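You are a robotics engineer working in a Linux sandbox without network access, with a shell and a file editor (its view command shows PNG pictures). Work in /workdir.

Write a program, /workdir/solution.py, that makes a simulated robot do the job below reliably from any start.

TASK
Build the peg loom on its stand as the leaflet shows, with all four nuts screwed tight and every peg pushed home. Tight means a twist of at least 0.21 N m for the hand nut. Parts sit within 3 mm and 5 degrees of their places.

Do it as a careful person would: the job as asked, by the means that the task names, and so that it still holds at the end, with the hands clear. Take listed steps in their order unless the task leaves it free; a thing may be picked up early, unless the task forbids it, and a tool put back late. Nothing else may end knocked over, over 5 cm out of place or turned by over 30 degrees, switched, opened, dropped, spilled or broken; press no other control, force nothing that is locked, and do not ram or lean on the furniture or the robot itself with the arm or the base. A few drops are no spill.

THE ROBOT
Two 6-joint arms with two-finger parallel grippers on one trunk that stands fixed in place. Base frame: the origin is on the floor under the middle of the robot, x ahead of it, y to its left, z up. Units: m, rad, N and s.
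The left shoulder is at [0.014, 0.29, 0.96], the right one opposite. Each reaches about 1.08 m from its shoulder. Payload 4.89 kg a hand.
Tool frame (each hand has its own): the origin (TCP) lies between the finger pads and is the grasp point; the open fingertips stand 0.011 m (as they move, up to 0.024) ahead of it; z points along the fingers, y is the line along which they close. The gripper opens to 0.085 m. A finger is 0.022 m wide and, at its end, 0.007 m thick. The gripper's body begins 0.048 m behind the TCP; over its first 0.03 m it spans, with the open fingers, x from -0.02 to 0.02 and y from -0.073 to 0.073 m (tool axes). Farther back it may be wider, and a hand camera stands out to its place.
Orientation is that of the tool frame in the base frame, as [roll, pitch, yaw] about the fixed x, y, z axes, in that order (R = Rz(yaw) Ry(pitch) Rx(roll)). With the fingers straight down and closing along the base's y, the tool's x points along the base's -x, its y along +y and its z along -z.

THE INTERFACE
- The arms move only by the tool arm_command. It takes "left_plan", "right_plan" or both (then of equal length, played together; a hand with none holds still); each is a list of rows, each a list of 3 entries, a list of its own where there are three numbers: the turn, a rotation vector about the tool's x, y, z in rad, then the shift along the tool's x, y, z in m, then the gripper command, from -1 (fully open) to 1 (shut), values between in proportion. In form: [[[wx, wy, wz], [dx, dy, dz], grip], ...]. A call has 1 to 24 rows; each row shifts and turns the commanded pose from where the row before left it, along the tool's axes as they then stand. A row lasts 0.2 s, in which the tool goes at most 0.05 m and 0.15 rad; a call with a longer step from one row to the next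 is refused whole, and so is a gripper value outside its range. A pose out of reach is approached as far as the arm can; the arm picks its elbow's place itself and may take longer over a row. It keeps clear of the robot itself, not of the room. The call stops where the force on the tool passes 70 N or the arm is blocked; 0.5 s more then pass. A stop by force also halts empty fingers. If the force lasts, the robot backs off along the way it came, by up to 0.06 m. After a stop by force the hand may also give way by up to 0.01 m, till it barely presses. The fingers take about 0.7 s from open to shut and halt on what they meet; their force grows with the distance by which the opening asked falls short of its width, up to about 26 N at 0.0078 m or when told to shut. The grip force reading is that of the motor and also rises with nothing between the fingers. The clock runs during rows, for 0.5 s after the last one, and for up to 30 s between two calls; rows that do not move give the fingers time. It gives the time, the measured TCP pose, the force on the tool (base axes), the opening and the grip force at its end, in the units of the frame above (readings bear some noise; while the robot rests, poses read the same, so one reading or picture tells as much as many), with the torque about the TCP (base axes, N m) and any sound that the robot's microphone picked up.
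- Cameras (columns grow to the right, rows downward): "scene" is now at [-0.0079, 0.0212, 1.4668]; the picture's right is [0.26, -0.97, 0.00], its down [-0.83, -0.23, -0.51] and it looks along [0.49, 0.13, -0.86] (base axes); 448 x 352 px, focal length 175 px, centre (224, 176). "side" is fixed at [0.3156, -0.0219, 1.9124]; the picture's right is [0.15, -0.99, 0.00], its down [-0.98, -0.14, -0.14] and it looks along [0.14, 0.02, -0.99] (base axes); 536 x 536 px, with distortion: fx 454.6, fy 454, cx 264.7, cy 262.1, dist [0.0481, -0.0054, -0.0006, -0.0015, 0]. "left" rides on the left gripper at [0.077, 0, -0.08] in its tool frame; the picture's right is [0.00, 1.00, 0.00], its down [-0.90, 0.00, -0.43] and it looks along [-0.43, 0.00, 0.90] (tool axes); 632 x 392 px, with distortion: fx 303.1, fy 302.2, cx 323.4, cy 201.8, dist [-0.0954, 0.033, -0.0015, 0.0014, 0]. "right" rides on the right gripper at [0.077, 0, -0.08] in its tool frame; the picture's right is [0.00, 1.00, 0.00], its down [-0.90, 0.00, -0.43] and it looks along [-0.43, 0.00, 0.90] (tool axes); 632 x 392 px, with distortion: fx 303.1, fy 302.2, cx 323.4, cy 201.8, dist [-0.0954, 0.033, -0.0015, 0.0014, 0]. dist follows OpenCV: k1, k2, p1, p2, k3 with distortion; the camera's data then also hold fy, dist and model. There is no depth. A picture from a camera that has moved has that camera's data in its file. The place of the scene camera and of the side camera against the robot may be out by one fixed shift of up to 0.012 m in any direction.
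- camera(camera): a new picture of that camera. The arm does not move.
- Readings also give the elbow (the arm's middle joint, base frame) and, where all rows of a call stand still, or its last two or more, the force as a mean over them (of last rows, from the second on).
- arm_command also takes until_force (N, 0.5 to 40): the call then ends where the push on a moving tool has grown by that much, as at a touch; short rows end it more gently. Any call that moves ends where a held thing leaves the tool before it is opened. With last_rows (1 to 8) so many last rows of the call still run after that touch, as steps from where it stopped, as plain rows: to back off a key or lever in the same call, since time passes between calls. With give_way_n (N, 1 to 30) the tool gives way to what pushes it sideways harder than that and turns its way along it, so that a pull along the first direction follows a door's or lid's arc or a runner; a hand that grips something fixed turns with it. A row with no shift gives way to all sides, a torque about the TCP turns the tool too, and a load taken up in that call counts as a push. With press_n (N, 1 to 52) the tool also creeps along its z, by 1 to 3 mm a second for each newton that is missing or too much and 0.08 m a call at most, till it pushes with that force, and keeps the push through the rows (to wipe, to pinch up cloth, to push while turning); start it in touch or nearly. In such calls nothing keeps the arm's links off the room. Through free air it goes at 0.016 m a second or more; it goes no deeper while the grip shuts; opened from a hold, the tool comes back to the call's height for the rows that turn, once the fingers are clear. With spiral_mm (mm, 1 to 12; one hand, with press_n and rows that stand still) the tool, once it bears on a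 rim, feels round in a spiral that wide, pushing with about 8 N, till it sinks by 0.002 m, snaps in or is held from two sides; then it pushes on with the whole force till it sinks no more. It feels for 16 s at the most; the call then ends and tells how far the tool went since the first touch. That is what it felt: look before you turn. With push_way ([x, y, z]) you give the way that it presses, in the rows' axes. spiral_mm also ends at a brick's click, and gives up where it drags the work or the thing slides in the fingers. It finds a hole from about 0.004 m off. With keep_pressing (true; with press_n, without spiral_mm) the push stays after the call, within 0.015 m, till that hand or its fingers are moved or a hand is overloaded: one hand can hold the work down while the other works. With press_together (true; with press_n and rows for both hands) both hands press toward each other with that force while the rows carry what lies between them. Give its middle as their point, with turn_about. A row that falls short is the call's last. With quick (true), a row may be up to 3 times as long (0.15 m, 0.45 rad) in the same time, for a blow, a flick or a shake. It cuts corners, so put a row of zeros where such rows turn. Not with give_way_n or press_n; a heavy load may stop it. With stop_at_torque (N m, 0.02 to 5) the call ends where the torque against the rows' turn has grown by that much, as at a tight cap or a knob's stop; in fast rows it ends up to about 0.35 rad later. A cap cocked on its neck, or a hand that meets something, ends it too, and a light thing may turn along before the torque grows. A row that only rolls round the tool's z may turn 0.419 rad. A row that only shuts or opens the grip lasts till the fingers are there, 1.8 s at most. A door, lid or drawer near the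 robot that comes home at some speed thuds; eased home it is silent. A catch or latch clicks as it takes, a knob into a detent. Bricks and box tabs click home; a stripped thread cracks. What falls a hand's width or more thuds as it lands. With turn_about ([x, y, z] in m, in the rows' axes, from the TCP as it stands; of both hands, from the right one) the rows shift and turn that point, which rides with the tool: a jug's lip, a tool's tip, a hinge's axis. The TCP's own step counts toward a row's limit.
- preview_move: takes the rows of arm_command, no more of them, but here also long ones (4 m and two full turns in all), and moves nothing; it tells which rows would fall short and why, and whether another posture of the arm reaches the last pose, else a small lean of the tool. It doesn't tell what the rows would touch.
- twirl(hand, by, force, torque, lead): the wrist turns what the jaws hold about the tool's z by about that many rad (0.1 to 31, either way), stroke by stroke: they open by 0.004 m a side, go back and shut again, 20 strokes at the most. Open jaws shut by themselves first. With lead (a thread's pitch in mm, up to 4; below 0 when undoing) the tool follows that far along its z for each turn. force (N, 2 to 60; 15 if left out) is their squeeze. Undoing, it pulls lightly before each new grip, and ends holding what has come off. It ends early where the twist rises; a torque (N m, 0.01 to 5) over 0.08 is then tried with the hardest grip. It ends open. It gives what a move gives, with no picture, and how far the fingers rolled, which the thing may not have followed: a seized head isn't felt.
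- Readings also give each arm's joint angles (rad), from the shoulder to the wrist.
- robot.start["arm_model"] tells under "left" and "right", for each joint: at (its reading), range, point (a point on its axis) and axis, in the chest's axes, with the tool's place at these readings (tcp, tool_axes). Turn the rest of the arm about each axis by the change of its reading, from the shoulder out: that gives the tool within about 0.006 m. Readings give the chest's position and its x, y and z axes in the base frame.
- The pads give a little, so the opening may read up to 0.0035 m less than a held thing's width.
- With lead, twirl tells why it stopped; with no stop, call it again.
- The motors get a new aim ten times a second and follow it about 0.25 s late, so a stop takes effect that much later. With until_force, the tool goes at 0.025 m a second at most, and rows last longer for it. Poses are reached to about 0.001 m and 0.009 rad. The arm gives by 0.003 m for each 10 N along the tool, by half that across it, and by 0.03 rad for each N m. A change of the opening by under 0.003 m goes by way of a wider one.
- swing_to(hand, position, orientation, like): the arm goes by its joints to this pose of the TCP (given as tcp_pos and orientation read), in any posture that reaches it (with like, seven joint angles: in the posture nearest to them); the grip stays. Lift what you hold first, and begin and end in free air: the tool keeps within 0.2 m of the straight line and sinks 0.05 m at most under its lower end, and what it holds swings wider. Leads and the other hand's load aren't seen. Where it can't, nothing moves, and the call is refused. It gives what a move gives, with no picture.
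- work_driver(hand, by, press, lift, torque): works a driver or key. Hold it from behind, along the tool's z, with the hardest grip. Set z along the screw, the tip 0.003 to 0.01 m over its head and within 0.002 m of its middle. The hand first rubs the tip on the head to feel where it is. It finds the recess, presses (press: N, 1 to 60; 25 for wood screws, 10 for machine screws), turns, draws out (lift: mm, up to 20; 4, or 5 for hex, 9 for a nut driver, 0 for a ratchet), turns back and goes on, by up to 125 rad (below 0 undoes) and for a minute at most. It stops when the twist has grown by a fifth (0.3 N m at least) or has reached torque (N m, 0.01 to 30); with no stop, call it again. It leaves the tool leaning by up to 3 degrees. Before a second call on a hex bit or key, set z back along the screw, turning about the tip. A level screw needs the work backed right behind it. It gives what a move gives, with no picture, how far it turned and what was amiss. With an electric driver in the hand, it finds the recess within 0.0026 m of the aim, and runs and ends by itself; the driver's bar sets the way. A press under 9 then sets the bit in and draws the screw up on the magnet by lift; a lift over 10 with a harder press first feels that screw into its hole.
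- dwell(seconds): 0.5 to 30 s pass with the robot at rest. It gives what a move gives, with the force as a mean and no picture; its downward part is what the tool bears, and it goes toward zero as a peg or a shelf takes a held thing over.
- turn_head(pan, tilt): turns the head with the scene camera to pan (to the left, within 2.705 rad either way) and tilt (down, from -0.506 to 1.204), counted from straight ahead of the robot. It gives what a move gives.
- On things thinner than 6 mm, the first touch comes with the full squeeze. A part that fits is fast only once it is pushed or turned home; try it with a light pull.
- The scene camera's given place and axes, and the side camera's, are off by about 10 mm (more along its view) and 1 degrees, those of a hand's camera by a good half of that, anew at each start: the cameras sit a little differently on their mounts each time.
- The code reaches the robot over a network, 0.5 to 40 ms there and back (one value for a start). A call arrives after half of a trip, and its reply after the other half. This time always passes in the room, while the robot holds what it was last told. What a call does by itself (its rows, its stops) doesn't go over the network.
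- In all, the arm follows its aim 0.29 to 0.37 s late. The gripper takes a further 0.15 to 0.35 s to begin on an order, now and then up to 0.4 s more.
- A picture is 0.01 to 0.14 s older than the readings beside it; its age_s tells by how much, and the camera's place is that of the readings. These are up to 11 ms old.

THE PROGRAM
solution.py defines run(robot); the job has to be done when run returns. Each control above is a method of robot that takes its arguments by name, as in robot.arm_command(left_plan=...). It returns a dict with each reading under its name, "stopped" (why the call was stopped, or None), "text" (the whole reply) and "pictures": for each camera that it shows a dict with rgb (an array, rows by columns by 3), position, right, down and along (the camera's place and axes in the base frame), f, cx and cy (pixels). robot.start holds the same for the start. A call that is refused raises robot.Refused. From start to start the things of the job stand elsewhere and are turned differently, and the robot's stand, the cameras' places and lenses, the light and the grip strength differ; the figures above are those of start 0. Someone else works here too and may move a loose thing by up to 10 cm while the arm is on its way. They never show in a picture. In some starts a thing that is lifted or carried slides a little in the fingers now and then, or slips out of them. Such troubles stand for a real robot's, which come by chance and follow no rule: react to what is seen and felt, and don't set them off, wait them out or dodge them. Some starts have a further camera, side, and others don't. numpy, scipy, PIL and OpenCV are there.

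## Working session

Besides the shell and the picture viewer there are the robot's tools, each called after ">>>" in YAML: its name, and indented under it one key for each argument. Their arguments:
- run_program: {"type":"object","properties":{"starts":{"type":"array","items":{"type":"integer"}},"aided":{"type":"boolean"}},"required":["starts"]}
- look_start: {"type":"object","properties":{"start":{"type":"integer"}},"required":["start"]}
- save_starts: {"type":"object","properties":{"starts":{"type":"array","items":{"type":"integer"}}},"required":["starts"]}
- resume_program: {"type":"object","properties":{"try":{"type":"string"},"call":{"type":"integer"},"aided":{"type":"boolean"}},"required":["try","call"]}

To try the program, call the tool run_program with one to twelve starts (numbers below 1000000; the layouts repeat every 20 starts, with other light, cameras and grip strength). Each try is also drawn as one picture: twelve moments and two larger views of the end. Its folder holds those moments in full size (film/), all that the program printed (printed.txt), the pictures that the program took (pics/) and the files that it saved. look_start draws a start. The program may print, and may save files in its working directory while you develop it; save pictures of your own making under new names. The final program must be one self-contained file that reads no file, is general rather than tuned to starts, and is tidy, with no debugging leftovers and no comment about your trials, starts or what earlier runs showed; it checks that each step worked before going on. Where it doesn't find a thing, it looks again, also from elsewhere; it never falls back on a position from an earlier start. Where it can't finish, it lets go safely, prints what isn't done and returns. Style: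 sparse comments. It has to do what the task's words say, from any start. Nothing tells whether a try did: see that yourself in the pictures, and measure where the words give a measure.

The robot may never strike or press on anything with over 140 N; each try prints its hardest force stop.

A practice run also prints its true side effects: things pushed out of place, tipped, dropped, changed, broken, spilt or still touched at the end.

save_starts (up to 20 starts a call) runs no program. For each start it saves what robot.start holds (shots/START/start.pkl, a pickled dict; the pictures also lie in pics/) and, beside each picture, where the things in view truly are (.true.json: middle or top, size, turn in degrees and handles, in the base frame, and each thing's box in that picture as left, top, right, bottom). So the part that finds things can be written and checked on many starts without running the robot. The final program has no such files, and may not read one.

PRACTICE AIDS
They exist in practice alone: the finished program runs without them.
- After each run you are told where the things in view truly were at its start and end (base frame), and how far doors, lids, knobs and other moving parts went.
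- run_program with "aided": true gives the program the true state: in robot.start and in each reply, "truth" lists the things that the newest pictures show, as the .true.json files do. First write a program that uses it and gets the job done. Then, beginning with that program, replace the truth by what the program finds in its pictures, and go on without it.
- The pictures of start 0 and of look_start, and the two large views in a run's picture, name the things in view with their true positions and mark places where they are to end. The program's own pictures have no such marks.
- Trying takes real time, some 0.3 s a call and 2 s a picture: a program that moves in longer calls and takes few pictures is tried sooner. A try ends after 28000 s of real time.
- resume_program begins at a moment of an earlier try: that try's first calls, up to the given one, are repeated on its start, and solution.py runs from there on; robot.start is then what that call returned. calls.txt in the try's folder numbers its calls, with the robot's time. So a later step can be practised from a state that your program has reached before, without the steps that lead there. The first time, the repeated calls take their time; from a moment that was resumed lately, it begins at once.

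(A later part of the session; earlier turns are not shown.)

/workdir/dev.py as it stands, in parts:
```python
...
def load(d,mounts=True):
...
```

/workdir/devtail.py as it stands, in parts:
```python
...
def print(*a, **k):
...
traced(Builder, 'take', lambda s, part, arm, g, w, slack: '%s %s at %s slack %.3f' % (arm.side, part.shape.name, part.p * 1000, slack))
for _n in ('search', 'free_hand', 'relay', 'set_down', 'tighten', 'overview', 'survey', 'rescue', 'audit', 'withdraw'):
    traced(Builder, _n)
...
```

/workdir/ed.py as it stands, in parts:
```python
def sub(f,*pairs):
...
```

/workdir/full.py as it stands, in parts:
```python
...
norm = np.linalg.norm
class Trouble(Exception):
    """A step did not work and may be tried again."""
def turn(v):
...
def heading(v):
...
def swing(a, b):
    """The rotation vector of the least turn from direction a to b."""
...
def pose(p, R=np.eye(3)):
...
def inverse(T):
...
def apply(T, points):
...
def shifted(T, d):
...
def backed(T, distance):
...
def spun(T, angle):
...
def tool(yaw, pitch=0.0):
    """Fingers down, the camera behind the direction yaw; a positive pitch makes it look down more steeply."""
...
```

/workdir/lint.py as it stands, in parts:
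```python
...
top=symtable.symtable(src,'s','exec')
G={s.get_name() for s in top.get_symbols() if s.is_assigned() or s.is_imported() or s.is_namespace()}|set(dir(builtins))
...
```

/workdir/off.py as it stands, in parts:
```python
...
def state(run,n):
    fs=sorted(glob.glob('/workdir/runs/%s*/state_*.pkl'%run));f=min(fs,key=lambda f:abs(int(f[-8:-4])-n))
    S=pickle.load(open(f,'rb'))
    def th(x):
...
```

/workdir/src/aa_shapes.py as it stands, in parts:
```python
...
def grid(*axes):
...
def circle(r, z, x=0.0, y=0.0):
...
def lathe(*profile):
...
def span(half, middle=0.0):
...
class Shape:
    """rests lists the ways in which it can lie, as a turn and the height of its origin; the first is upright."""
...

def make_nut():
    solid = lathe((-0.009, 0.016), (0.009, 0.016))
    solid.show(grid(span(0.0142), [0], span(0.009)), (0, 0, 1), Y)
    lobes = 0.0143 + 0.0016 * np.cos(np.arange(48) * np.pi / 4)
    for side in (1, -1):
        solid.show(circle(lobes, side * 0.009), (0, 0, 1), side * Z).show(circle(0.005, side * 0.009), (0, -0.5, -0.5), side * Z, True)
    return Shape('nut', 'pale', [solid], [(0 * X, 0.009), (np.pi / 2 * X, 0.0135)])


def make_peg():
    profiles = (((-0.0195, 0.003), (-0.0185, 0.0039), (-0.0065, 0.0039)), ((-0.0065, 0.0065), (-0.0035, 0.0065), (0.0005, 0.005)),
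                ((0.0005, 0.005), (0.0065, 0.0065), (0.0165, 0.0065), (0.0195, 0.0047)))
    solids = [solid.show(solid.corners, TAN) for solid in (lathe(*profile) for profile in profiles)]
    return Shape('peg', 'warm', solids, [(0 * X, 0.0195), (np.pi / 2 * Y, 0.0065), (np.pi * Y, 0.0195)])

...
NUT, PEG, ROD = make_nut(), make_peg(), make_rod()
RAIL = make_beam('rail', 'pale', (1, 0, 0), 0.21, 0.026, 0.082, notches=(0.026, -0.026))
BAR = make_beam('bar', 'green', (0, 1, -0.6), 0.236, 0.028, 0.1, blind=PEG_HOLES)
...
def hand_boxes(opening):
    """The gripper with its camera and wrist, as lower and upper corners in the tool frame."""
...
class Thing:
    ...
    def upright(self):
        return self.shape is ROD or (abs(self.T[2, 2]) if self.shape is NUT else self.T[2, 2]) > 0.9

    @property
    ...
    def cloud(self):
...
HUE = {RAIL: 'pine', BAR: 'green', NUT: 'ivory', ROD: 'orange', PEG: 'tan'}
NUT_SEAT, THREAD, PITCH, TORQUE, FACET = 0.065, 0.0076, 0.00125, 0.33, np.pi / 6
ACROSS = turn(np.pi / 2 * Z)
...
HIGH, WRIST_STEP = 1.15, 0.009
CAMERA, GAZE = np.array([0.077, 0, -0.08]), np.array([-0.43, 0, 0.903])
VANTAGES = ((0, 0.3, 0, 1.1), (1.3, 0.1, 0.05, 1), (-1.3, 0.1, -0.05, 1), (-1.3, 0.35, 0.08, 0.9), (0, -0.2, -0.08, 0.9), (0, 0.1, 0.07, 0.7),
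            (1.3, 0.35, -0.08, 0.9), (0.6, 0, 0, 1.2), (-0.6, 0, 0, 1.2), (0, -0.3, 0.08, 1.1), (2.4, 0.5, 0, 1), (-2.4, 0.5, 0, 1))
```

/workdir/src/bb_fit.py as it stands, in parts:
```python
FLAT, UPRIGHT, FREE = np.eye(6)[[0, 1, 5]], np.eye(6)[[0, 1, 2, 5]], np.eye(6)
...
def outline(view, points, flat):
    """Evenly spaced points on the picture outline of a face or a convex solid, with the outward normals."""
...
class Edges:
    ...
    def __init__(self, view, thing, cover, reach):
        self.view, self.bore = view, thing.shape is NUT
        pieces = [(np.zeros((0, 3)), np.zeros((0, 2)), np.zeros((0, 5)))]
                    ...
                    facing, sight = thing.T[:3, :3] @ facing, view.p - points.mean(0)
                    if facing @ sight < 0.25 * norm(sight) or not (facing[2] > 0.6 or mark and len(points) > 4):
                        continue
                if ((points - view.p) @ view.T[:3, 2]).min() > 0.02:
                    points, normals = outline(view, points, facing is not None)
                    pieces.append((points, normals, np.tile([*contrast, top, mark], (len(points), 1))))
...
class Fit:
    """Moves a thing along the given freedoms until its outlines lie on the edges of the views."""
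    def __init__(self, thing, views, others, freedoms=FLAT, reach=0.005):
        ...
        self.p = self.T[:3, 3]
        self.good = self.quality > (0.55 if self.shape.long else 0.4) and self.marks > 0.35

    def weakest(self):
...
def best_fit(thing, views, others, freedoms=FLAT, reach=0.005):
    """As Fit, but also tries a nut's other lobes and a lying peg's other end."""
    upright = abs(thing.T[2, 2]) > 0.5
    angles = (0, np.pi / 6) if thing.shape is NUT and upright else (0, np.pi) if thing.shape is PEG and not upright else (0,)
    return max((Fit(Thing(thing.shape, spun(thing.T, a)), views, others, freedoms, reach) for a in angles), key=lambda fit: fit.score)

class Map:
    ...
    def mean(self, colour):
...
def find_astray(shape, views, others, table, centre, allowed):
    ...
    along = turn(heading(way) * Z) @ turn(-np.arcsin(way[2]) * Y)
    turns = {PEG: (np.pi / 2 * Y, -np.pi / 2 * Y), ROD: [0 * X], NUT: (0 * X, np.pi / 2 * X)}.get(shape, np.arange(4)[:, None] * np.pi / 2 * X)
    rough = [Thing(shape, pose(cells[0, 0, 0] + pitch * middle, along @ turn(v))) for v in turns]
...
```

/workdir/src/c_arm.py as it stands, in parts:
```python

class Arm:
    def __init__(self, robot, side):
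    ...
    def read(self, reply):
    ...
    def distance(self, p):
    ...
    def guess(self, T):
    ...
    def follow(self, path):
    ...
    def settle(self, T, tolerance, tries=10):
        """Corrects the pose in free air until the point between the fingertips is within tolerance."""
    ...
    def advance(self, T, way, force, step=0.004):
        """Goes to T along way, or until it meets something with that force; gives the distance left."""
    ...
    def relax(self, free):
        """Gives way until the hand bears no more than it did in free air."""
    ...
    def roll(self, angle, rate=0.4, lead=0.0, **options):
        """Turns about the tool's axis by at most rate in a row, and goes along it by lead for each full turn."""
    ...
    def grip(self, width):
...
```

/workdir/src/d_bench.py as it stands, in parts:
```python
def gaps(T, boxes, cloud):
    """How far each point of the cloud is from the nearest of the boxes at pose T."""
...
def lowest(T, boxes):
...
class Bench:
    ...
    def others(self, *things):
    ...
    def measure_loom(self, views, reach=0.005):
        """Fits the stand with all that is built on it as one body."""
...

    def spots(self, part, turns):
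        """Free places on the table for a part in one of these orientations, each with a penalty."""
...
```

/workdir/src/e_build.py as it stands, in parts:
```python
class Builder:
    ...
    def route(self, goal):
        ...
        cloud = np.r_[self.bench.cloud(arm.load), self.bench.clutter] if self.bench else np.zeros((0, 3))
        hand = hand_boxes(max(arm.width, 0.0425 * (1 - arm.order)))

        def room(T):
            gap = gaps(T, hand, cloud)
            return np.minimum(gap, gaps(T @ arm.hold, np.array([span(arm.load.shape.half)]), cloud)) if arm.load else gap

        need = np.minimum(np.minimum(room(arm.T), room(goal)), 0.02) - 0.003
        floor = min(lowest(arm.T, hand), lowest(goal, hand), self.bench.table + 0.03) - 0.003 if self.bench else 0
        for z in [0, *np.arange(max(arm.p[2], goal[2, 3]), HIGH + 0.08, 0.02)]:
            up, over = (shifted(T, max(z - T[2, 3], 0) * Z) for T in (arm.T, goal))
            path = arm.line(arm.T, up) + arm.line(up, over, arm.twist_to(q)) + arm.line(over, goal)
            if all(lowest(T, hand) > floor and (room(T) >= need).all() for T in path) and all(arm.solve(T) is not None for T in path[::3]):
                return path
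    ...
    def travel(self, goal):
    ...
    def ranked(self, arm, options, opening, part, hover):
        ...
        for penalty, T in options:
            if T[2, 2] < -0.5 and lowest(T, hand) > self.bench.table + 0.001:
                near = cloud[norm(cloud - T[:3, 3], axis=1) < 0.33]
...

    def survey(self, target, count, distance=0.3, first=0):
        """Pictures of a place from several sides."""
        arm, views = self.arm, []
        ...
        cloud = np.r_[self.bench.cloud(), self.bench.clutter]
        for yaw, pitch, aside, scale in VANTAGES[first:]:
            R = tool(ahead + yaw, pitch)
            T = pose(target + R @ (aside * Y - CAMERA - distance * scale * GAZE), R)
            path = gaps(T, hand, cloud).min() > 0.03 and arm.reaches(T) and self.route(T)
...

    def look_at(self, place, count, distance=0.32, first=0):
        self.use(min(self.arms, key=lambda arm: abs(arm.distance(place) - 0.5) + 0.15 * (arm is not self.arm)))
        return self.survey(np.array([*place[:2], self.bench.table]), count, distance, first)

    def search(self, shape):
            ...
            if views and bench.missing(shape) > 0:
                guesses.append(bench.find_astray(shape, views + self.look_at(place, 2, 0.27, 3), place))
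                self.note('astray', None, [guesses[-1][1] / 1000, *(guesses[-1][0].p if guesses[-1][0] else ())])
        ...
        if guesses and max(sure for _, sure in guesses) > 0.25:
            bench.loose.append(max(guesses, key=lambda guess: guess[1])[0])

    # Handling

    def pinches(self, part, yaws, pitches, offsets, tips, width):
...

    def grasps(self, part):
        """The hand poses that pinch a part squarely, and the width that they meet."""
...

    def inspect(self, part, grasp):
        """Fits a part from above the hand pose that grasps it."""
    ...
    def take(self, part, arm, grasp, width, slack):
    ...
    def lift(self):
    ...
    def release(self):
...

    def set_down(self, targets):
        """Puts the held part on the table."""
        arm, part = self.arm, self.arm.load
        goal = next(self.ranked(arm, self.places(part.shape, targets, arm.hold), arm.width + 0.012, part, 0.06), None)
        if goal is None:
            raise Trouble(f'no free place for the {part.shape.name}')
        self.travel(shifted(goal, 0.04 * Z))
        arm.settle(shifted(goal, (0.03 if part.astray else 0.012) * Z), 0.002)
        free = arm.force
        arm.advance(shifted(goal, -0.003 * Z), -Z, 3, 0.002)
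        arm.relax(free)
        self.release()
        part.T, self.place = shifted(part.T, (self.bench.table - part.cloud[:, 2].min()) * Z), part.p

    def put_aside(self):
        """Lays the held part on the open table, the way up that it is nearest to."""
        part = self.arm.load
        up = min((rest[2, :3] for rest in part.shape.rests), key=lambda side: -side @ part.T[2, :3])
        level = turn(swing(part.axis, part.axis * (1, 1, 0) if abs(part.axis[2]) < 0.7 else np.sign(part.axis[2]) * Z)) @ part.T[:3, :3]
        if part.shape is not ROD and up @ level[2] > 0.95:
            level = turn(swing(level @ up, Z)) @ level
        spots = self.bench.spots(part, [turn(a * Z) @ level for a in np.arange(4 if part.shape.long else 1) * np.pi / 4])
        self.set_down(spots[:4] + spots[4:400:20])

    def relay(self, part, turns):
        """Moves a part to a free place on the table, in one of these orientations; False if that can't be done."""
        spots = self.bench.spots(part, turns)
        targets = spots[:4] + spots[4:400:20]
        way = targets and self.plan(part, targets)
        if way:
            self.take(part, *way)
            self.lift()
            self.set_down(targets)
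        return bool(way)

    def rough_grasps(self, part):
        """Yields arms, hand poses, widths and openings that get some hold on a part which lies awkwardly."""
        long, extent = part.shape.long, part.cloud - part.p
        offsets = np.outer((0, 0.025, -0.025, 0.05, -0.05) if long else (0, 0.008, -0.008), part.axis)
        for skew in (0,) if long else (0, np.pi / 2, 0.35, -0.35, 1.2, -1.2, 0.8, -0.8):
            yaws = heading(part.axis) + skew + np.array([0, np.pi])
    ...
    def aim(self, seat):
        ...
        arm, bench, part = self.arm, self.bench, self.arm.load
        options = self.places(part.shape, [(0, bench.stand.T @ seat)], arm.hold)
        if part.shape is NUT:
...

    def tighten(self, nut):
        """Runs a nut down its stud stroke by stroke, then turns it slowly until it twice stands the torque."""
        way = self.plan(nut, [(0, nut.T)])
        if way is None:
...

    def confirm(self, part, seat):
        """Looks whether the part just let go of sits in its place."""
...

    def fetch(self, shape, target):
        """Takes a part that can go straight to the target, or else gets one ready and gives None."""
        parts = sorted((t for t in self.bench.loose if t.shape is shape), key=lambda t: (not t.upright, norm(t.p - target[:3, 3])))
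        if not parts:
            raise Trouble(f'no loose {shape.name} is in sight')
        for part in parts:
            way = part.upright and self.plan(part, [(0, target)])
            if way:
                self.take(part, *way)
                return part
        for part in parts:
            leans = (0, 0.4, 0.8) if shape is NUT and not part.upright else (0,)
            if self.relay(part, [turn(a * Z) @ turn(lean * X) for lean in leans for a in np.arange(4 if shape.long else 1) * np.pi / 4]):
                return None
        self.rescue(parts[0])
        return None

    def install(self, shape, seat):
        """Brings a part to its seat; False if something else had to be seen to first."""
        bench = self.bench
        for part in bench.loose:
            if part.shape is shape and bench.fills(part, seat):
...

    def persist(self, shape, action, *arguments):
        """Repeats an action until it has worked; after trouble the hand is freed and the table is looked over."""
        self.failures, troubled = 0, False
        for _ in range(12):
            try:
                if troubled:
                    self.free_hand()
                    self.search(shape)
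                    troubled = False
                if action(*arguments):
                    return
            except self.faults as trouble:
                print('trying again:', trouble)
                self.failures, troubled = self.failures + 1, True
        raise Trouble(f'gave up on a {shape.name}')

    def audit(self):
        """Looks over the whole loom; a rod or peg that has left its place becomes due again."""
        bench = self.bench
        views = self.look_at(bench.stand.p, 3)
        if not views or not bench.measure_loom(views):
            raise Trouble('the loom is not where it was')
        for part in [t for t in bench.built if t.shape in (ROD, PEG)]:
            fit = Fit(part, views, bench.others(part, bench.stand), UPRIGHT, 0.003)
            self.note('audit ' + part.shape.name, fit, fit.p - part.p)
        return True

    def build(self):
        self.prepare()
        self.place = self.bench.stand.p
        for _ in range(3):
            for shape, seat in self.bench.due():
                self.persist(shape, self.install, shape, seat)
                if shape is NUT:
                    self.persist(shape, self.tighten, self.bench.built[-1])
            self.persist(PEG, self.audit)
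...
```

```bash
cd /workdir; cat >> ed.py <<'EOF'
def between(f,a,b,new):
    p='/workdir/src/'+f; s=open(p).read(); i=s.index(a); j=s.index(b,i) if b else len(s)
    open(p,'w').write(s[:i]+new+s[j:])
EOF
cat > /tmp/e2.py <<'EOF'
import sys; sys.path.insert(0,'/workdir')
from ed import sub,between

between('aa_shapes.py','def make_nut():','def make_peg():','''def make_nut():
    """A knob with six lobes on a brass boss."""
    knob, boss = lathe((-0.0045, 0.016), (0.009, 0.016)), lathe((-0.009, 0.009), (-0.0045, 0.009))
    lobes = 0.0143 + 0.0016 * np.cos(np.arange(48) * np.pi / 4)
    knob.show(circle(lobes, 0.009), (0, 0, 1), Z).show(circle(0.005, 0.009), (0, -0.5, -0.5), Z, True)
    knob.show(circle(lobes, -0.0045), (0, 0, 1), -Z).show(knob.corners[knob.corners[:, 1] > 0.005] * (0.92, 0.92, 1), (0, 0, 1), Y)
    boss.show(circle(0.009, -0.009), (1, 0, -1), -Z, True).show(boss.corners[boss.corners[:, 1] > 0], (1, 0, -1), Y)
    return Shape('nut', 'pale', [knob, boss], [(0 * X, 0.009), (np.pi / 2 * X, 0.015), (np.pi * X, 0.009)])


''')
sub('aa_shapes.py',
 (", (np.pi / 2 * Y, 0.0065), (np.pi * Y, 0.0195)])", ", (np.pi / 2 * Y, 0.0065)])"),
 ("return self.shape is ROD or (abs(self.T[2, 2]) if self.shape is NUT else self.T[2, 2]) > 0.9\n",
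  "return self.shape is ROD or self.T[2, 2] > 0.9\n\n    @property\n    def inverted(self):\n        return self.shape is not ROD and self.T[2, 2] < -0.5\n"),
 ("NUT_SEAT, THREAD, PITCH, TORQUE, FACET = 0.065, 0.0076, 0.00125, 0.33, np.pi / 6","NUT_SEAT, THREAD, PITCH, FACET = 0.065, 0.0076, 0.00125, np.pi / 6\nTWIST_AIM, TWIST_LEAST = 0.28, 0.24"),
)
sub('bb_fit.py',
 ("self.view, self.bore = view, thing.shape is NUT","self.view, self.bore = view, thing.shape is NUT and thing.T[2, 2] > 0.6"),
 ("if facing @ sight < 0.25 * norm(sight) or not (facing[2] > 0.6 or mark and len(points) > 4):",
  "if facing @ sight < (0.25 if facing[2] > 0.6 else 0.5 if mark and len(points) > 4 else 1) * norm(sight):"),
 ("outline(view, points, facing is not None)","outline(view, points, facing is not None and np.ptp(points @ facing) < 1e-6)"),
 ("        self.good = self.quality > (0.55 if self.shape.long else 0.4) and self.marks > 0.35\n",
  "        on_side = self.shape in (RAIL, BAR) and abs(self.T[2, 2]) < 0.5\n        self.good = self.quality > (0.55 if self.shape.long else 0.4) and (self.marks > 0.35 or on_side and self.quality > 0.75)\n"),
 ('''    """As Fit, but also tries a nut's other lobes and a lying peg's other end."""
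    upright = abs(thing.T[2, 2]) > 0.5
    angles = (0, np.pi / 6) if thing.shape is NUT and upright else (0, np.pi) if thing.shape is PEG and not upright else (0,)
''','''    """As Fit, but also tries a nut's other lobes and the other end of a nut or peg that lies."""
    standing = abs(thing.T[2, 2]) > 0.5
    angles = (0, FACET) if thing.shape is NUT and standing else (0, np.pi) if thing.shape in (NUT, PEG) and not standing else (0,)
'''),
 ("NUT: (0 * X, np.pi / 2 * X)}","NUT: (0 * X, np.pi / 2 * X, np.pi * X)}"),
)
between('d_bench.py','    def spots(self',None,'''    def spots(self, part, R, tilt=0 * X):
        """Free places for a part to lie in this orientation, turned any way about the vertical, as penalties and poses.

        With a tilt, each pose is the one from which the part falls into the place about its lowest edge."""
        corner, pitch, size = self.stand.p[:2] - 0.6, 0.005, 240
        index = lambda points: np.round((points[..., :2] - corner) / pitch).astype(np.int32).clip(0, size - 1)
        free = cv2.fillConvexPoly(np.zeros((size, size), np.uint8), index(self.border[:, 0])[:, ::-1].copy(), 1)
        free[tuple(index(np.r_[self.cloud(part), self.clutter]).T)] = 0
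        room = cv2.distanceTransform(free, cv2.DIST_L2, 3) * pitch
        cells, yaws = grid(*[np.arange(-0.4, 0.41, 0.025)] * 2) + self.stand.p[:2], [turn(a * Z) for a in np.arange(12) * np.pi / 6]
        body = part.shape.cloud[::len(part.shape.cloud) // 24] @ R.T
        clear = np.array([room[tuple(index(cells[:, None] + (body @ yaw.T)[:, :2]).T)].min(0) for yaw in yaws])
        penalties = 100 * np.maximum(0.07 - clear, 0) + 8 * norm(cells - part.p[:2], axis=1)
        order = np.argwhere(clear > 0.03)[np.argsort(penalties[clear > 0.03])]
        held = turn(tilt) @ R
        edge = part.shape.cloud[(part.shape.cloud @ held[2]).argmin()]
        resting = pose([*(R @ edge - held @ edge)[:2], -held[2] @ edge], held)
        return [(penalties[i, j], pose([*cells[j], self.table], yaws[i]) @ resting) for i, j in np.r_[order[:24], order[24:2500:25]]]
''')

sub('e_build.py',
 ('''        def room(T):
            gap = gaps(T, hand, cloud)
            return np.minimum(gap, gaps(T @ arm.hold, np.array([span(arm.load.shape.half)]), cloud)) if arm.load else gap

        need = np.minimum(np.minimum(room(arm.T), room(goal)), 0.02) - 0.003
        floor = min(lowest(arm.T, hand), lowest(goal, hand), self.bench.table + 0.03) - 0.003 if self.bench else 0
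''','''        bodies = [(np.eye(4), hand)] + ([(arm.hold, np.array([span(arm.load.shape.half)]))] if arm.load else [])
        table = self.bench.table if self.bench else 0

        def room(T):
            return np.min([np.r_[gaps(T @ at, boxes, cloud), lowest(T @ at, boxes) - table] for at, boxes in bodies], axis=0)

        need = np.minimum(np.minimum(room(arm.T), room(goal)), 0.02) - 0.003
'''),
 ("        hand = hand_boxes(max(arm.width, 0.0425 * (1 - arm.order)))\n\n","        hand = hand_boxes(max(arm.width, 0.0425 * (1 - arm.order)))\n"),
 ("if all(lowest(T, hand) > floor and (room(T) >= need).all() for T in path)","if all((room(T) >= need).all() for T in path)"),
 ("if T[2, 2] < -0.5 and lowest","if T[2, 2] < -0.45 and lowest"),
 ('''    def survey(self, target, count, distance=0.3, first=0):
        """Pictures of a place from several sides."""''','''    def survey(self, target, count, vantages=VANTAGES):
        """Pictures of a place from several sides."""'''),
 ('''        for yaw, pitch, aside, scale in VANTAGES[first:]:
            R = tool(ahead + yaw, pitch)
            T = pose(target + R @ (aside * Y - CAMERA - distance * scale * GAZE), R)''',
  '''        for yaw, pitch, aside, distance in vantages:
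            R = tool(ahead + yaw, pitch)
            T = pose(target + R @ (aside * Y - CAMERA - distance * GAZE), R)'''),
 ('''    def look_at(self, place, count, distance=0.32, first=0):''','''    def look_at(self, place, count, vantages=VANTAGES):'''),
 ("self.survey(np.array([*place[:2], self.bench.table]), count, distance, first)","self.survey(np.array([*place[:2], self.bench.table]), count, vantages)"),
 ("self.look_at(place, 2, 0.27, 3)","self.look_at(place, 2, VANTAGES[3:])"),
 ('''            bench.loose.append(max(guesses, key=lambda guess: guess[1])[0])
''','''            bench.loose.append(max(guesses, key=lambda guess: guess[1])[0])
        else:
            self.failures += 3
'''),
)
between('c_arm.py','VANTAGES = ','class Arm:','''VANTAGES = ((0, 0.3, 0, 0.34), (1.3, 0.1, 0.05, 0.31), (-1.3, 0.1, -0.05, 0.31), (-1.3, 0.35, 0.08, 0.26), (0, -0.2, -0.08, 0.26), (0, 0.1, 0.07, 0.21),
            (1.3, 0.35, -0.08, 0.27), (0.6, 0, 0, 0.36), (-0.6, 0, 0, 0.36), (0, -0.3, 0.08, 0.33), (2.4, 0.5, 0, 0.3), (-2.4, 0.5, 0, 0.3))


''')
between('e_build.py','    def grasps(self','    def inspect(self','''    def grasps(self, part, overturn):
        """The hand poses that pinch a part squarely, to carry or to overturn it, and the width that they meet."""
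        shape, standing = part.shape, abs(part.axis[2]) > 0.7
        yaws = np.arange(24) * np.pi / 12 if standing else heading(part.axis) + np.array([0, np.pi])
        if standing and shape is NUT:
            yaws = heading(part.T[:3, 0]) + (np.arange(12) + 0.5) * FACET
        width = 2 * (shape.half[np.abs(part.T[2, 1:3]).argmin() + 1] if shape.long else shape.half[0])
        offsets = (0, 0.02, -0.02, 0.04, -0.04) if shape.long else (0,) if standing else (0.009,) if shape is PEG else (0.003,)
        pitches = (0,) if standing else (0, 0.25, -0.25, 0.5, -0.5)
        depth = 0.0005 if shape is PEG and standing else 0.008 if shape is ROD or shape is NUT and not part.upright else 0.0045
        if overturn and not shape.long:
            pitches = (0.96, 0.8, -0.6, -0.8) + (0.5, -0.35) * (shape is NUT and not standing)
        elif overturn and part.inverted:
            offsets, pitches, depth = span(shape.half[0] - 0.02), (0.96,), 0.007
        elif overturn:
            depth = 0.0075 - shape.half[1]
        return self.pinches(part, yaws, pitches, np.outer(offsets, part.axis), part.p[2] - depth, width), width

    def overturns(self, part, grasp):
        """Places for a part that is not upright, turned towards upright as far as the hand can take it."""
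        axis = swing(grasp[:3, 2], -Z) if part.inverted else swing(part.T[:3, 2], Z)
        if part.shape.long:
            angle, short = (np.pi, 1.13) if part.inverted else (np.pi / 2, 0.8)
        else:
            angle, short = np.pi / 2, 0.4 * (part.shape is NUT and not part.inverted)
        return self.bench.spots(part, turn(angle * axis / norm(axis)) @ part.T[:3, :3], -short * axis / norm(axis))

    @staticmethod
    def alike(shape, target):
        return [(0, spun(target, angle)) for angle in ((0, np.pi) if shape.long else np.arange(24) * np.pi / 12)]

    @staticmethod
    def places(targets, hold):
        return [(penalty, T @ inverse(hold)) for penalty, T in targets]

    def by_reach(self, *places):
        return sorted(self.arms, key=lambda arm: sum(abs(arm.distance(p) - 0.52) for p in places) + 0.15 * (arm is not self.arm))

    def plan(self, part, targets):
        """An arm and a grasp with which the part can be brought to one of the targets or, without any, be overturned."""
        options, width = self.grasps(part, not targets)
        for slack, arm in itertools.product((0.014, 0.008), self.by_reach(part.p, *(T[:3, 3] for _, T in targets[:1]))):
            for grasp in itertools.islice(self.ranked(arm, options, width + slack, part, 0.08), 12 if targets else 30):
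                places = self.places(targets or self.overturns(part, grasp), inverse(grasp) @ part.T)
                if next(self.ranked(arm, places, width + 0.012, part, 0.06), None) is not None:
                    return arm, inverse(part.T) @ grasp, width, slack
        return None

''')
between('e_build.py','    def set_down(self','    def rough_grasps(','''    def set_down(self, targets):
        """Lowers the held part to one of the targets until it touches the table."""
        arm, part = self.arm, self.arm.load
        goal = next(self.ranked(arm, self.places(targets, arm.hold), arm.width + 0.012, part, 0.06), None)
        if goal is None:
            raise Trouble(f'no free place for the {part.shape.name}')
        self.travel(shifted(goal, 0.04 * Z))
        arm.settle(shifted(goal, (0.03 if part.astray else 0.012) * Z), 0.002)
        free = arm.force
        arm.advance(shifted(goal, -0.003 * Z), -Z, 3, 0.002)
        arm.relax(free)
        arm.hold = inverse(arm.T) @ shifted(part.T, (self.bench.table - part.cloud[:, 2].min()) * Z)
        part.T, self.place = arm.T @ arm.hold, part.p

    def put_aside(self):
        """Lays the held part on the open table, the way up that it is nearest to."""
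        part = self.arm.load
        up = min((rest[2, :3] for rest in part.shape.rests), key=lambda side: -side @ part.T[2, :3])
        level = turn(swing(part.axis, part.axis * (1, 1, 0) if abs(part.axis[2]) < 0.7 else np.sign(part.axis[2]) * Z)) @ part.T[:3, :3]
        if part.shape is not ROD and up @ level[2] > 0.95:
            level = turn(swing(level @ up, Z)) @ level
        self.set_down(self.bench.spots(part, level))
        self.release()

    def relay(self, part, targets):
        """Moves a part to a free place from which it can be taken further; False if there is no such way."""
        spots = self.bench.spots(part, part.T[:3, :3])
        for spot in spots[1::3] if spots and self.plan(part, spots) else []:
            way = self.plan(Thing(part.shape, spot[1]), targets) and self.plan(part, [spot])
            if way:
                self.take(part, *way)
                self.lift()
                self.set_down([spot])
                self.release()
                return True
        return False

    def unfold(self):
        """Lowers a beam that leans on its far end until it lies; meanwhile it pivots between the pads."""
        arm, part = self.arm, self.arm.load
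        foot = part.cloud[part.cloud[:, 2] < part.cloud[:, 2].min() + 0.002].mean(0)
        fall, lean, spoke = swing(part.T[:3, 2], Z), swing(arm.R[:, 2], -Z), apply(arm.T, 0.015 * Z) - foot
        path = [pose(foot + 0.99 * turn(t * fall) @ spoke, turn(min(1.3 * t, 1) * lean) @ arm.R) for t in np.arange(1, 20) * 0.05]
        arm.load, self.place = None, foot + turn(fall) @ spoke / 2
        arm.follow([backed(T, 0.015) for T in path])

    def overturn(self, part, way):
        """Turns a part towards upright and looks how it came to rest."""
        inverted = part.inverted
        self.take(part, *way)
        targets = self.overturns(part, self.arm.T)
        self.lift()
        self.set_down(targets)
        part.astray = True
        if inverted and part.shape.long:
            self.unfold()
        self.release()
        self.search(part.shape)

    def tell_top(self, part):
        """Looks at the faces of a beam that lies on its side, to tell which is its top."""
        yaw = heading(part.T[:3, 2]) - heading(self.bench.stand.p - self.by_reach(part.p)[0].points[0]) / 2
        views = self.look_at(part.p, 2, [(yaw + side, pitch, 0, 0.24) for pitch in (-0.4, -0.2) for side in (0, np.pi)])
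        if views:
            fits = [Fit(Thing(part.shape, spun(part.T, a)), views, self.bench.others(part)) for a in (0, np.pi)]
            self.note('top', fits[0], [fits[0].score / 1000, fits[1].score / 1000, fits[1].marks / 1000])
            part.T = max(fits, key=lambda fit: fit.score).T

''')
sub('e_build.py',
 ("options = self.places(part.shape, [(0, bench.stand.T @ seat)], arm.hold)","options = self.places(self.alike(part.shape, bench.stand.T @ seat), arm.hold)"),
 ("way = self.plan(nut, [(0, nut.T)])","way = self.plan(nut, self.alike(NUT, nut.T))"),
)
between('e_build.py','    def tighten(self','    def confirm(','''    def regrip(self, goal, wrist):
        """Opens the fingers, turns them back by whole facets of the nut towards that wrist angle and shuts them again."""
        arm = self.arm
        arm.relax(self.free)
        arm.grip(arm.grip_width + 0.012)
        arm.roll(-FACET * int((arm.q[5] - wrist) / FACET))
        arm.settle(pose(goal, turn(swing(arm.R[:, 2], -Z)) @ arm.R), 0.0007, 3)
        arm.grip(0)

    def snug(self, end):
        """Turns a nut on in small steps until it is tight or the twist stops growing; gives the twist read twice at rest."""
        arm, twists = self.arm, [0.0] * 3
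        while len(twists) < 24 and arm.q[5] < end and min(twists[-2:]) < TWIST_AIM:
            # Pressing on the nut keeps the stand from turning along.
            arm.roll(6 * WRIST_STEP, press_n=min(6 + 2 * self.failures, 10))
            twists.append(arm.torque[2])
            if max(twists[:-2]) > max(0.15, *twists[-2:]):
                break
        self.note('snug', None, np.r_[twists[3:]] / 10)
        return sorted(twists)[-2]

    def tighten(self, nut):
        """Runs a nut down its stud stroke by stroke and turns it tight."""
        way = self.plan(nut, self.alike(NUT, nut.T))
        if way is None:
            raise Trouble('the nut is out of reach')
        self.take(nut, *way)
        arm, (low, high) = self.arm, self.wrist_range(nut)
        arm.load, seated = None, arm.p - (nut.seat[2, 3] - NUT_SEAT) * Z
        left, twist = 2 * np.pi * (nut.seat[2, 3] - NUT_SEAT) / PITCH - 0.8, 0.0
        for _ in range(20):
            if high - arm.q[5] < (0.3 if left > 0.1 else 1.1):
                self.regrip(seated + (nut.seat[2, 3] - NUT_SEAT) * Z, low)
            start = arm.q[5]
            if left > 0.1:
                free = arm.roll(min(left, high - start), lead=PITCH, stop_at_torque=0.15)
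                left = (left - (arm.q[5] - start)) * free
            else:
                twist, left = self.snug(high), 3.0
            nut.seat = shifted(nut.seat, -min(PITCH * (arm.q[5] - start) / (2 * np.pi), nut.seat[2, 3] - NUT_SEAT) * Z)
            self.note('stroke %d' % bool(arm.stopped), None, np.r_[arm.p - seated, nut.seat[2, 3] - NUT_SEAT, arm.width, np.r_[arm.q[5] - start, arm.torque[2]] / 1000])
            if twist > 0.15 or norm((arm.p - seated)[:2]) > 0.005:
                break
        arm.relax(self.free)
        self.release()
        if twist < TWIST_LEAST:
            raise Trouble('the nut does not get tight')
        nut.seat = pose([*nut.seat[:2, 3], NUT_SEAT])
        self.confirm(nut, nut.seat)
        self.tight += 1
        return True

''')
between('e_build.py','    def fetch(self','    def install(','''    def fetch(self, shape, target):
        """Takes a part that can go straight to the target, or else gets one ready and gives None."""
        parts = sorted((t for t in self.bench.loose if t.shape is shape), key=lambda t: (not t.upright, norm(t.p - target[:3, 3])))
        if not parts:
            raise Trouble(f'no loose {shape.name} is in sight')
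        targets = {True: self.alike(shape, target), False: []}
        for part in parts:
            if shape is BAR and not (part.upright or part.inverted):
                self.tell_top(part)
            way = self.plan(part, targets[part.upright])
            if way and part.upright:
                self.take(part, *way)
                return part
            if way:
                self.overturn(part, way)
                return None
        if not any(self.relay(part, targets[part.upright]) for part in parts):
            self.rescue(parts[0])
        return None

''')
between('e_build.py','    def persist(self','    def build(self','''    def persist(self, shape, action, *arguments):
        """Repeats an action until it has worked; after trouble the hand is freed and the table is looked over."""
        self.failures, troubled = 0, False
        for _ in range(24):
            try:
                if troubled:
                    self.free_hand()
                    self.search(shape)
                    troubled = False
                if action(*arguments):
                    return
            except self.faults as trouble:
                print('trying again:', trouble)
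                self.failures, troubled = self.failures + 1, True
            if self.failures > 10:
                break
        raise Trouble(f'gave up on a {shape.name}')

    def audit(self):
        """Looks over the whole loom; a rod or peg that has left its place becomes due again."""
        bench = self.bench
        doubtful = [part for part in bench.built if part.shape in (ROD, PEG)]
        for vantages in (VANTAGES, VANTAGES[3:]):
            views = self.look_at(bench.stand.p, 3, vantages)
            if not views or not bench.measure_loom(views):
                raise Trouble('the loom is not where it was')
            fits = [Fit(part, views, bench.others(part, bench.stand), UPRIGHT, 0.003) for part in doubtful]
            self.note('audit', None, np.r_[[fit.quality for fit in fits]] / 10)
            doubtful = [part for part, fit in zip(doubtful, fits) if not fit.good or norm(fit.p - part.p) > 0.0028]
            if not doubtful:
                break
        bench.built, self.place = [part for part in bench.built if part not in doubtful], bench.stand.p
        return True

''')
EOF
python /tmp/e2.py; sed -i "s/'rescue', 'audit', 'withdraw')/'rescue', 'audit', 'withdraw', 'overturn', 'unfold')/" devtail.py; python mk.py; python lint.py | grep -v "unused local"
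cat > t19.py <<'EOF'
from off import *
import time
def show(b,part,tag):
    t=time.time();way=b.plan(part,[]);dt=time.time()-t
    if way:
        arm,g,w,s=way;G=part.T@g
        goal=next(b.ranked(arm,b.places(b.overturns(part,G),inverse(g)),w+0.012,part,0.06))
        print(tag,'%.1fs'%dt,arm.side,'pick z',G[:3,2].round(2),'x',G[:3,0].round(2),'g',g[:3,3].round(3),'| place z',goal[:3,2].round(2),'x',goal[:3,0].round(2),goal[:3,3].round(3),'up',(goal@inverse(g))[2,:3].round(2),'low %.4f'%(lowest(goal,hand_boxes(w+0.012))-b.bench.table))
    else:
        t=time.time();spots=b.bench.spots(part,part.T[:3,:3]);ok=None
        for i,spot in enumerate(spots[1::3] if b.plan(part,spots) else []):
            if b.plan(Thing(part.shape,spot[1]),[]) and b.plan(part,[spot]): ok=(i,spot[1][:3,3]);break
        print(tag,'%.1fs'%dt,'no way; relay',ok,'%.1fs'%(time.time()-t))
for run,n in (('033_start47',1090),('033_start49',803),('033_start55',116),('033_start0',139)):
    b=state(run,n);part=[t for t in b.bench.loose if not t.upright][0];show(b,part,run+part.shape.name)
b=state('033_start0',139);part=[t for t in b.bench.loose if not t.upright][0]
rng=np.random.default_rng(0)
for shape in (BAR,RAIL,NUT):
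    for rest in shape.rests[1:]:
        for k in range(2):
            part.shape=shape;part.T=pose([*part.p[:2],b.bench.table],turn(rng.uniform(-3,3)*Z))@rest;show(b,part,shape.name+str(rest[2,:3].round()))
EOF
python t19.py
```

```text
1727 lines
undefined TORQUE tighten
undefined PROXY log
undefined PROXY _install
undefined BUILDER look
undefined PROXY look
undefined PROXY run
undefined BUILDER run
unused globals ['TWIST_AIM', 'TWIST_LEAST', 'ACROSS', 'run', 'os', 'copy', '_look']
never set set()
never read {'__getattr__', 'inverted', 'truth', '__init__'}Traceback (most recent call last):
  File "/tmp/e2.py", line 93, in <module>
    between('c_arm.py','VANTAGES = ','class Arm:','''VANTAGES = ((0, 0.3, 0, 0.34), (1.3, 0.1, 0.05, 0.31), (-1.3, 0.1, -0.05, 0.31), (-1.3, 0.35, 0.08, 0.26), (0, -0.2, -0.08, 0.26), (0, 0.1, 0.07, 0.21),
    ~~~~~~~^^^^^^^^^^^^^^^^^^^^^^^^^^^^^^^^^^^^^^^^^^^^^^^^^^^^^^^^^^^^^^^^^^^^^^^^^^^^^^^^^^^^^^^^^^^^^^^^^^^^^^^^^^^^^^^^^^^^^^^^^^^^^^^^^^^^^^^^^^^^^^^^^^^^^^^^^^^^^^^^^^^^^^^^^^^^^^^^^^^^^^^^^^^^^^^^^^
                (1.3, 0.35, -0.08, 0.27), (0.6, 0, 0, 0.36), (-0.6, 0, 0, 0.36), (0, -0.3, 0.08, 0.33), (2.4, 0.5, 0, 0.3), (-2.4, 0.5, 0, 0.3))
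                ^^^^^^^^^^^^^^^^^^^^^^^^^^^^^^^^^^^^^^^^^^^^^^^^^^^^^^^^^^^^^^^^^^^^^^^^^^^^^^^^^^^^^^^^^^^^^^^^^^^^^^^^^^^^^^^^^^^^^^^^^^^^^^^^
    
    
    
    
    ''')
    ^^^^
  File "/workdir/ed.py", line 9, in between
    p='/workdir/src/'+f; s=open(p).read(); i=s.index(a); j=s.index(b,i) if b else len(s)
                                             ~~~~~~~^^^
ValueError: substring not found
Traceback (most recent call last):
  File "/workdir/t19.py", line 15, in <module>
    b=state(run,n);part=[t for t in b.bench.loose if not t.upright][0];show(b,part,run+part.shape.name)
                                                                       ~~~~^^^^^^^^^^^^^^^^^^^^^^^^^^^^
  File "/workdir/t19.py", line 4, in show
    t=time.time();way=b.plan(part,[]);dt=time.time()-t
                      ~~~~~~^^^^^^^^^
  File "/workdir/full.py", line 1177, in plan
    for slack, arm in itertools.product((0.014, 0.008), self.by_reach(part.p, targets[0][1][:3, 3])):
                                                                              ~~~~~~~^^^
IndexError: list index out of range
```

```bash
cd /workdir && grep -n "VANTAGES" src/*.py src_bak2/*.py; grep -n "VANTAGES" /tmp/e2.py; cat ed.py; wc -l src/* src_bak2/* /tmp/e2.py
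```

```text
src/aa_shapes.py:183:VANTAGES = ((0, 0.3, 0, 1.1), (1.3, 0.1, 0.05, 1), (-1.3, 0.1, -0.05, 1), (-1.3, 0.35, 0.08, 0.9), (0, -0.2, -0.08, 0.9), (0, 0.1, 0.07, 0.7),
src/e_build.py:70:    def survey(self, target, count, vantages=VANTAGES):
src/e_build.py:117:    def look_at(self, place, count, vantages=VANTAGES):
src/e_build.py:130:                guesses.append(bench.find_astray(shape, views + self.look_at(place, 2, VANTAGES[3:]), place))
src_bak2/aa_shapes.py:177:VANTAGES = ((0, 0.3, 0, 1.1), (1.3, 0.1, 0.05, 1), (-1.3, 0.1, -0.05, 1), (-1.3, 0.35, 0.08, 0.9), (0, -0.2, -0.08, 0.9), (0, 0.1, 0.07, 0.7),
src_bak2/e_build.py:76:        for yaw, pitch, aside, scale in VANTAGES[first:]:
76:        """Pictures of a place from several sides."""''','''    def survey(self, target, count, vantages=VANTAGES):
78: ('''        for yaw, pitch, aside, scale in VANTAGES[first:]:
84: ('''    def look_at(self, place, count, distance=0.32, first=0):''','''    def look_at(self, place, count, vantages=VANTAGES):'''),
86: ("self.look_at(place, 2, 0.27, 3)","self.look_at(place, 2, VANTAGES[3:])"),
93:between('c_arm.py','VANTAGES = ','class Arm:','''VANTAGES = ((0, 0.3, 0, 0.34), (1.3, 0.1, 0.05, 0.31), (-1.3, 0.1, -0.05, 0.31), (-1.3, 0.35, 0.08, 0.26), (0, -0.2, -0.08, 0.26), (0, 0.1, 0.07, 0.21),
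316:        for vantages in (VANTAGES, VANTAGES[3:]):
def sub(f,*pairs):
    f='/workdir/src/'+f
    s=open(f).read()
    for a,b in pairs:
        assert a in s,(f,a)
        s=s.replace(a,b)
    open(f,'w').write(s)
def between(f,a,b,new):
    p='/workdir/src/'+f; s=open(p).read(); i=s.index(a); j=s.index(b,i) if b else len(s)
    open(p,'w').write(s[:i]+new+s[j:])
    75 src/a_geom.py
   184 src/aa_shapes.py
   100 src/b_view.py
   281 src/bb_fit.py
   180 src/c_arm.py
   181 src/d_bench.py
   581 src/e_build.py
    75 src_bak2/a_geom.py
   178 src_bak2/aa_shapes.py
   100 src_bak2/b_view.py
   280 src_bak2/bb_fit.py
   180 src_bak2/c_arm.py
   178 src_bak2/d_bench.py
   579 src_bak2/e_build.py
   328 /tmp/e2.py
  3480 total
```

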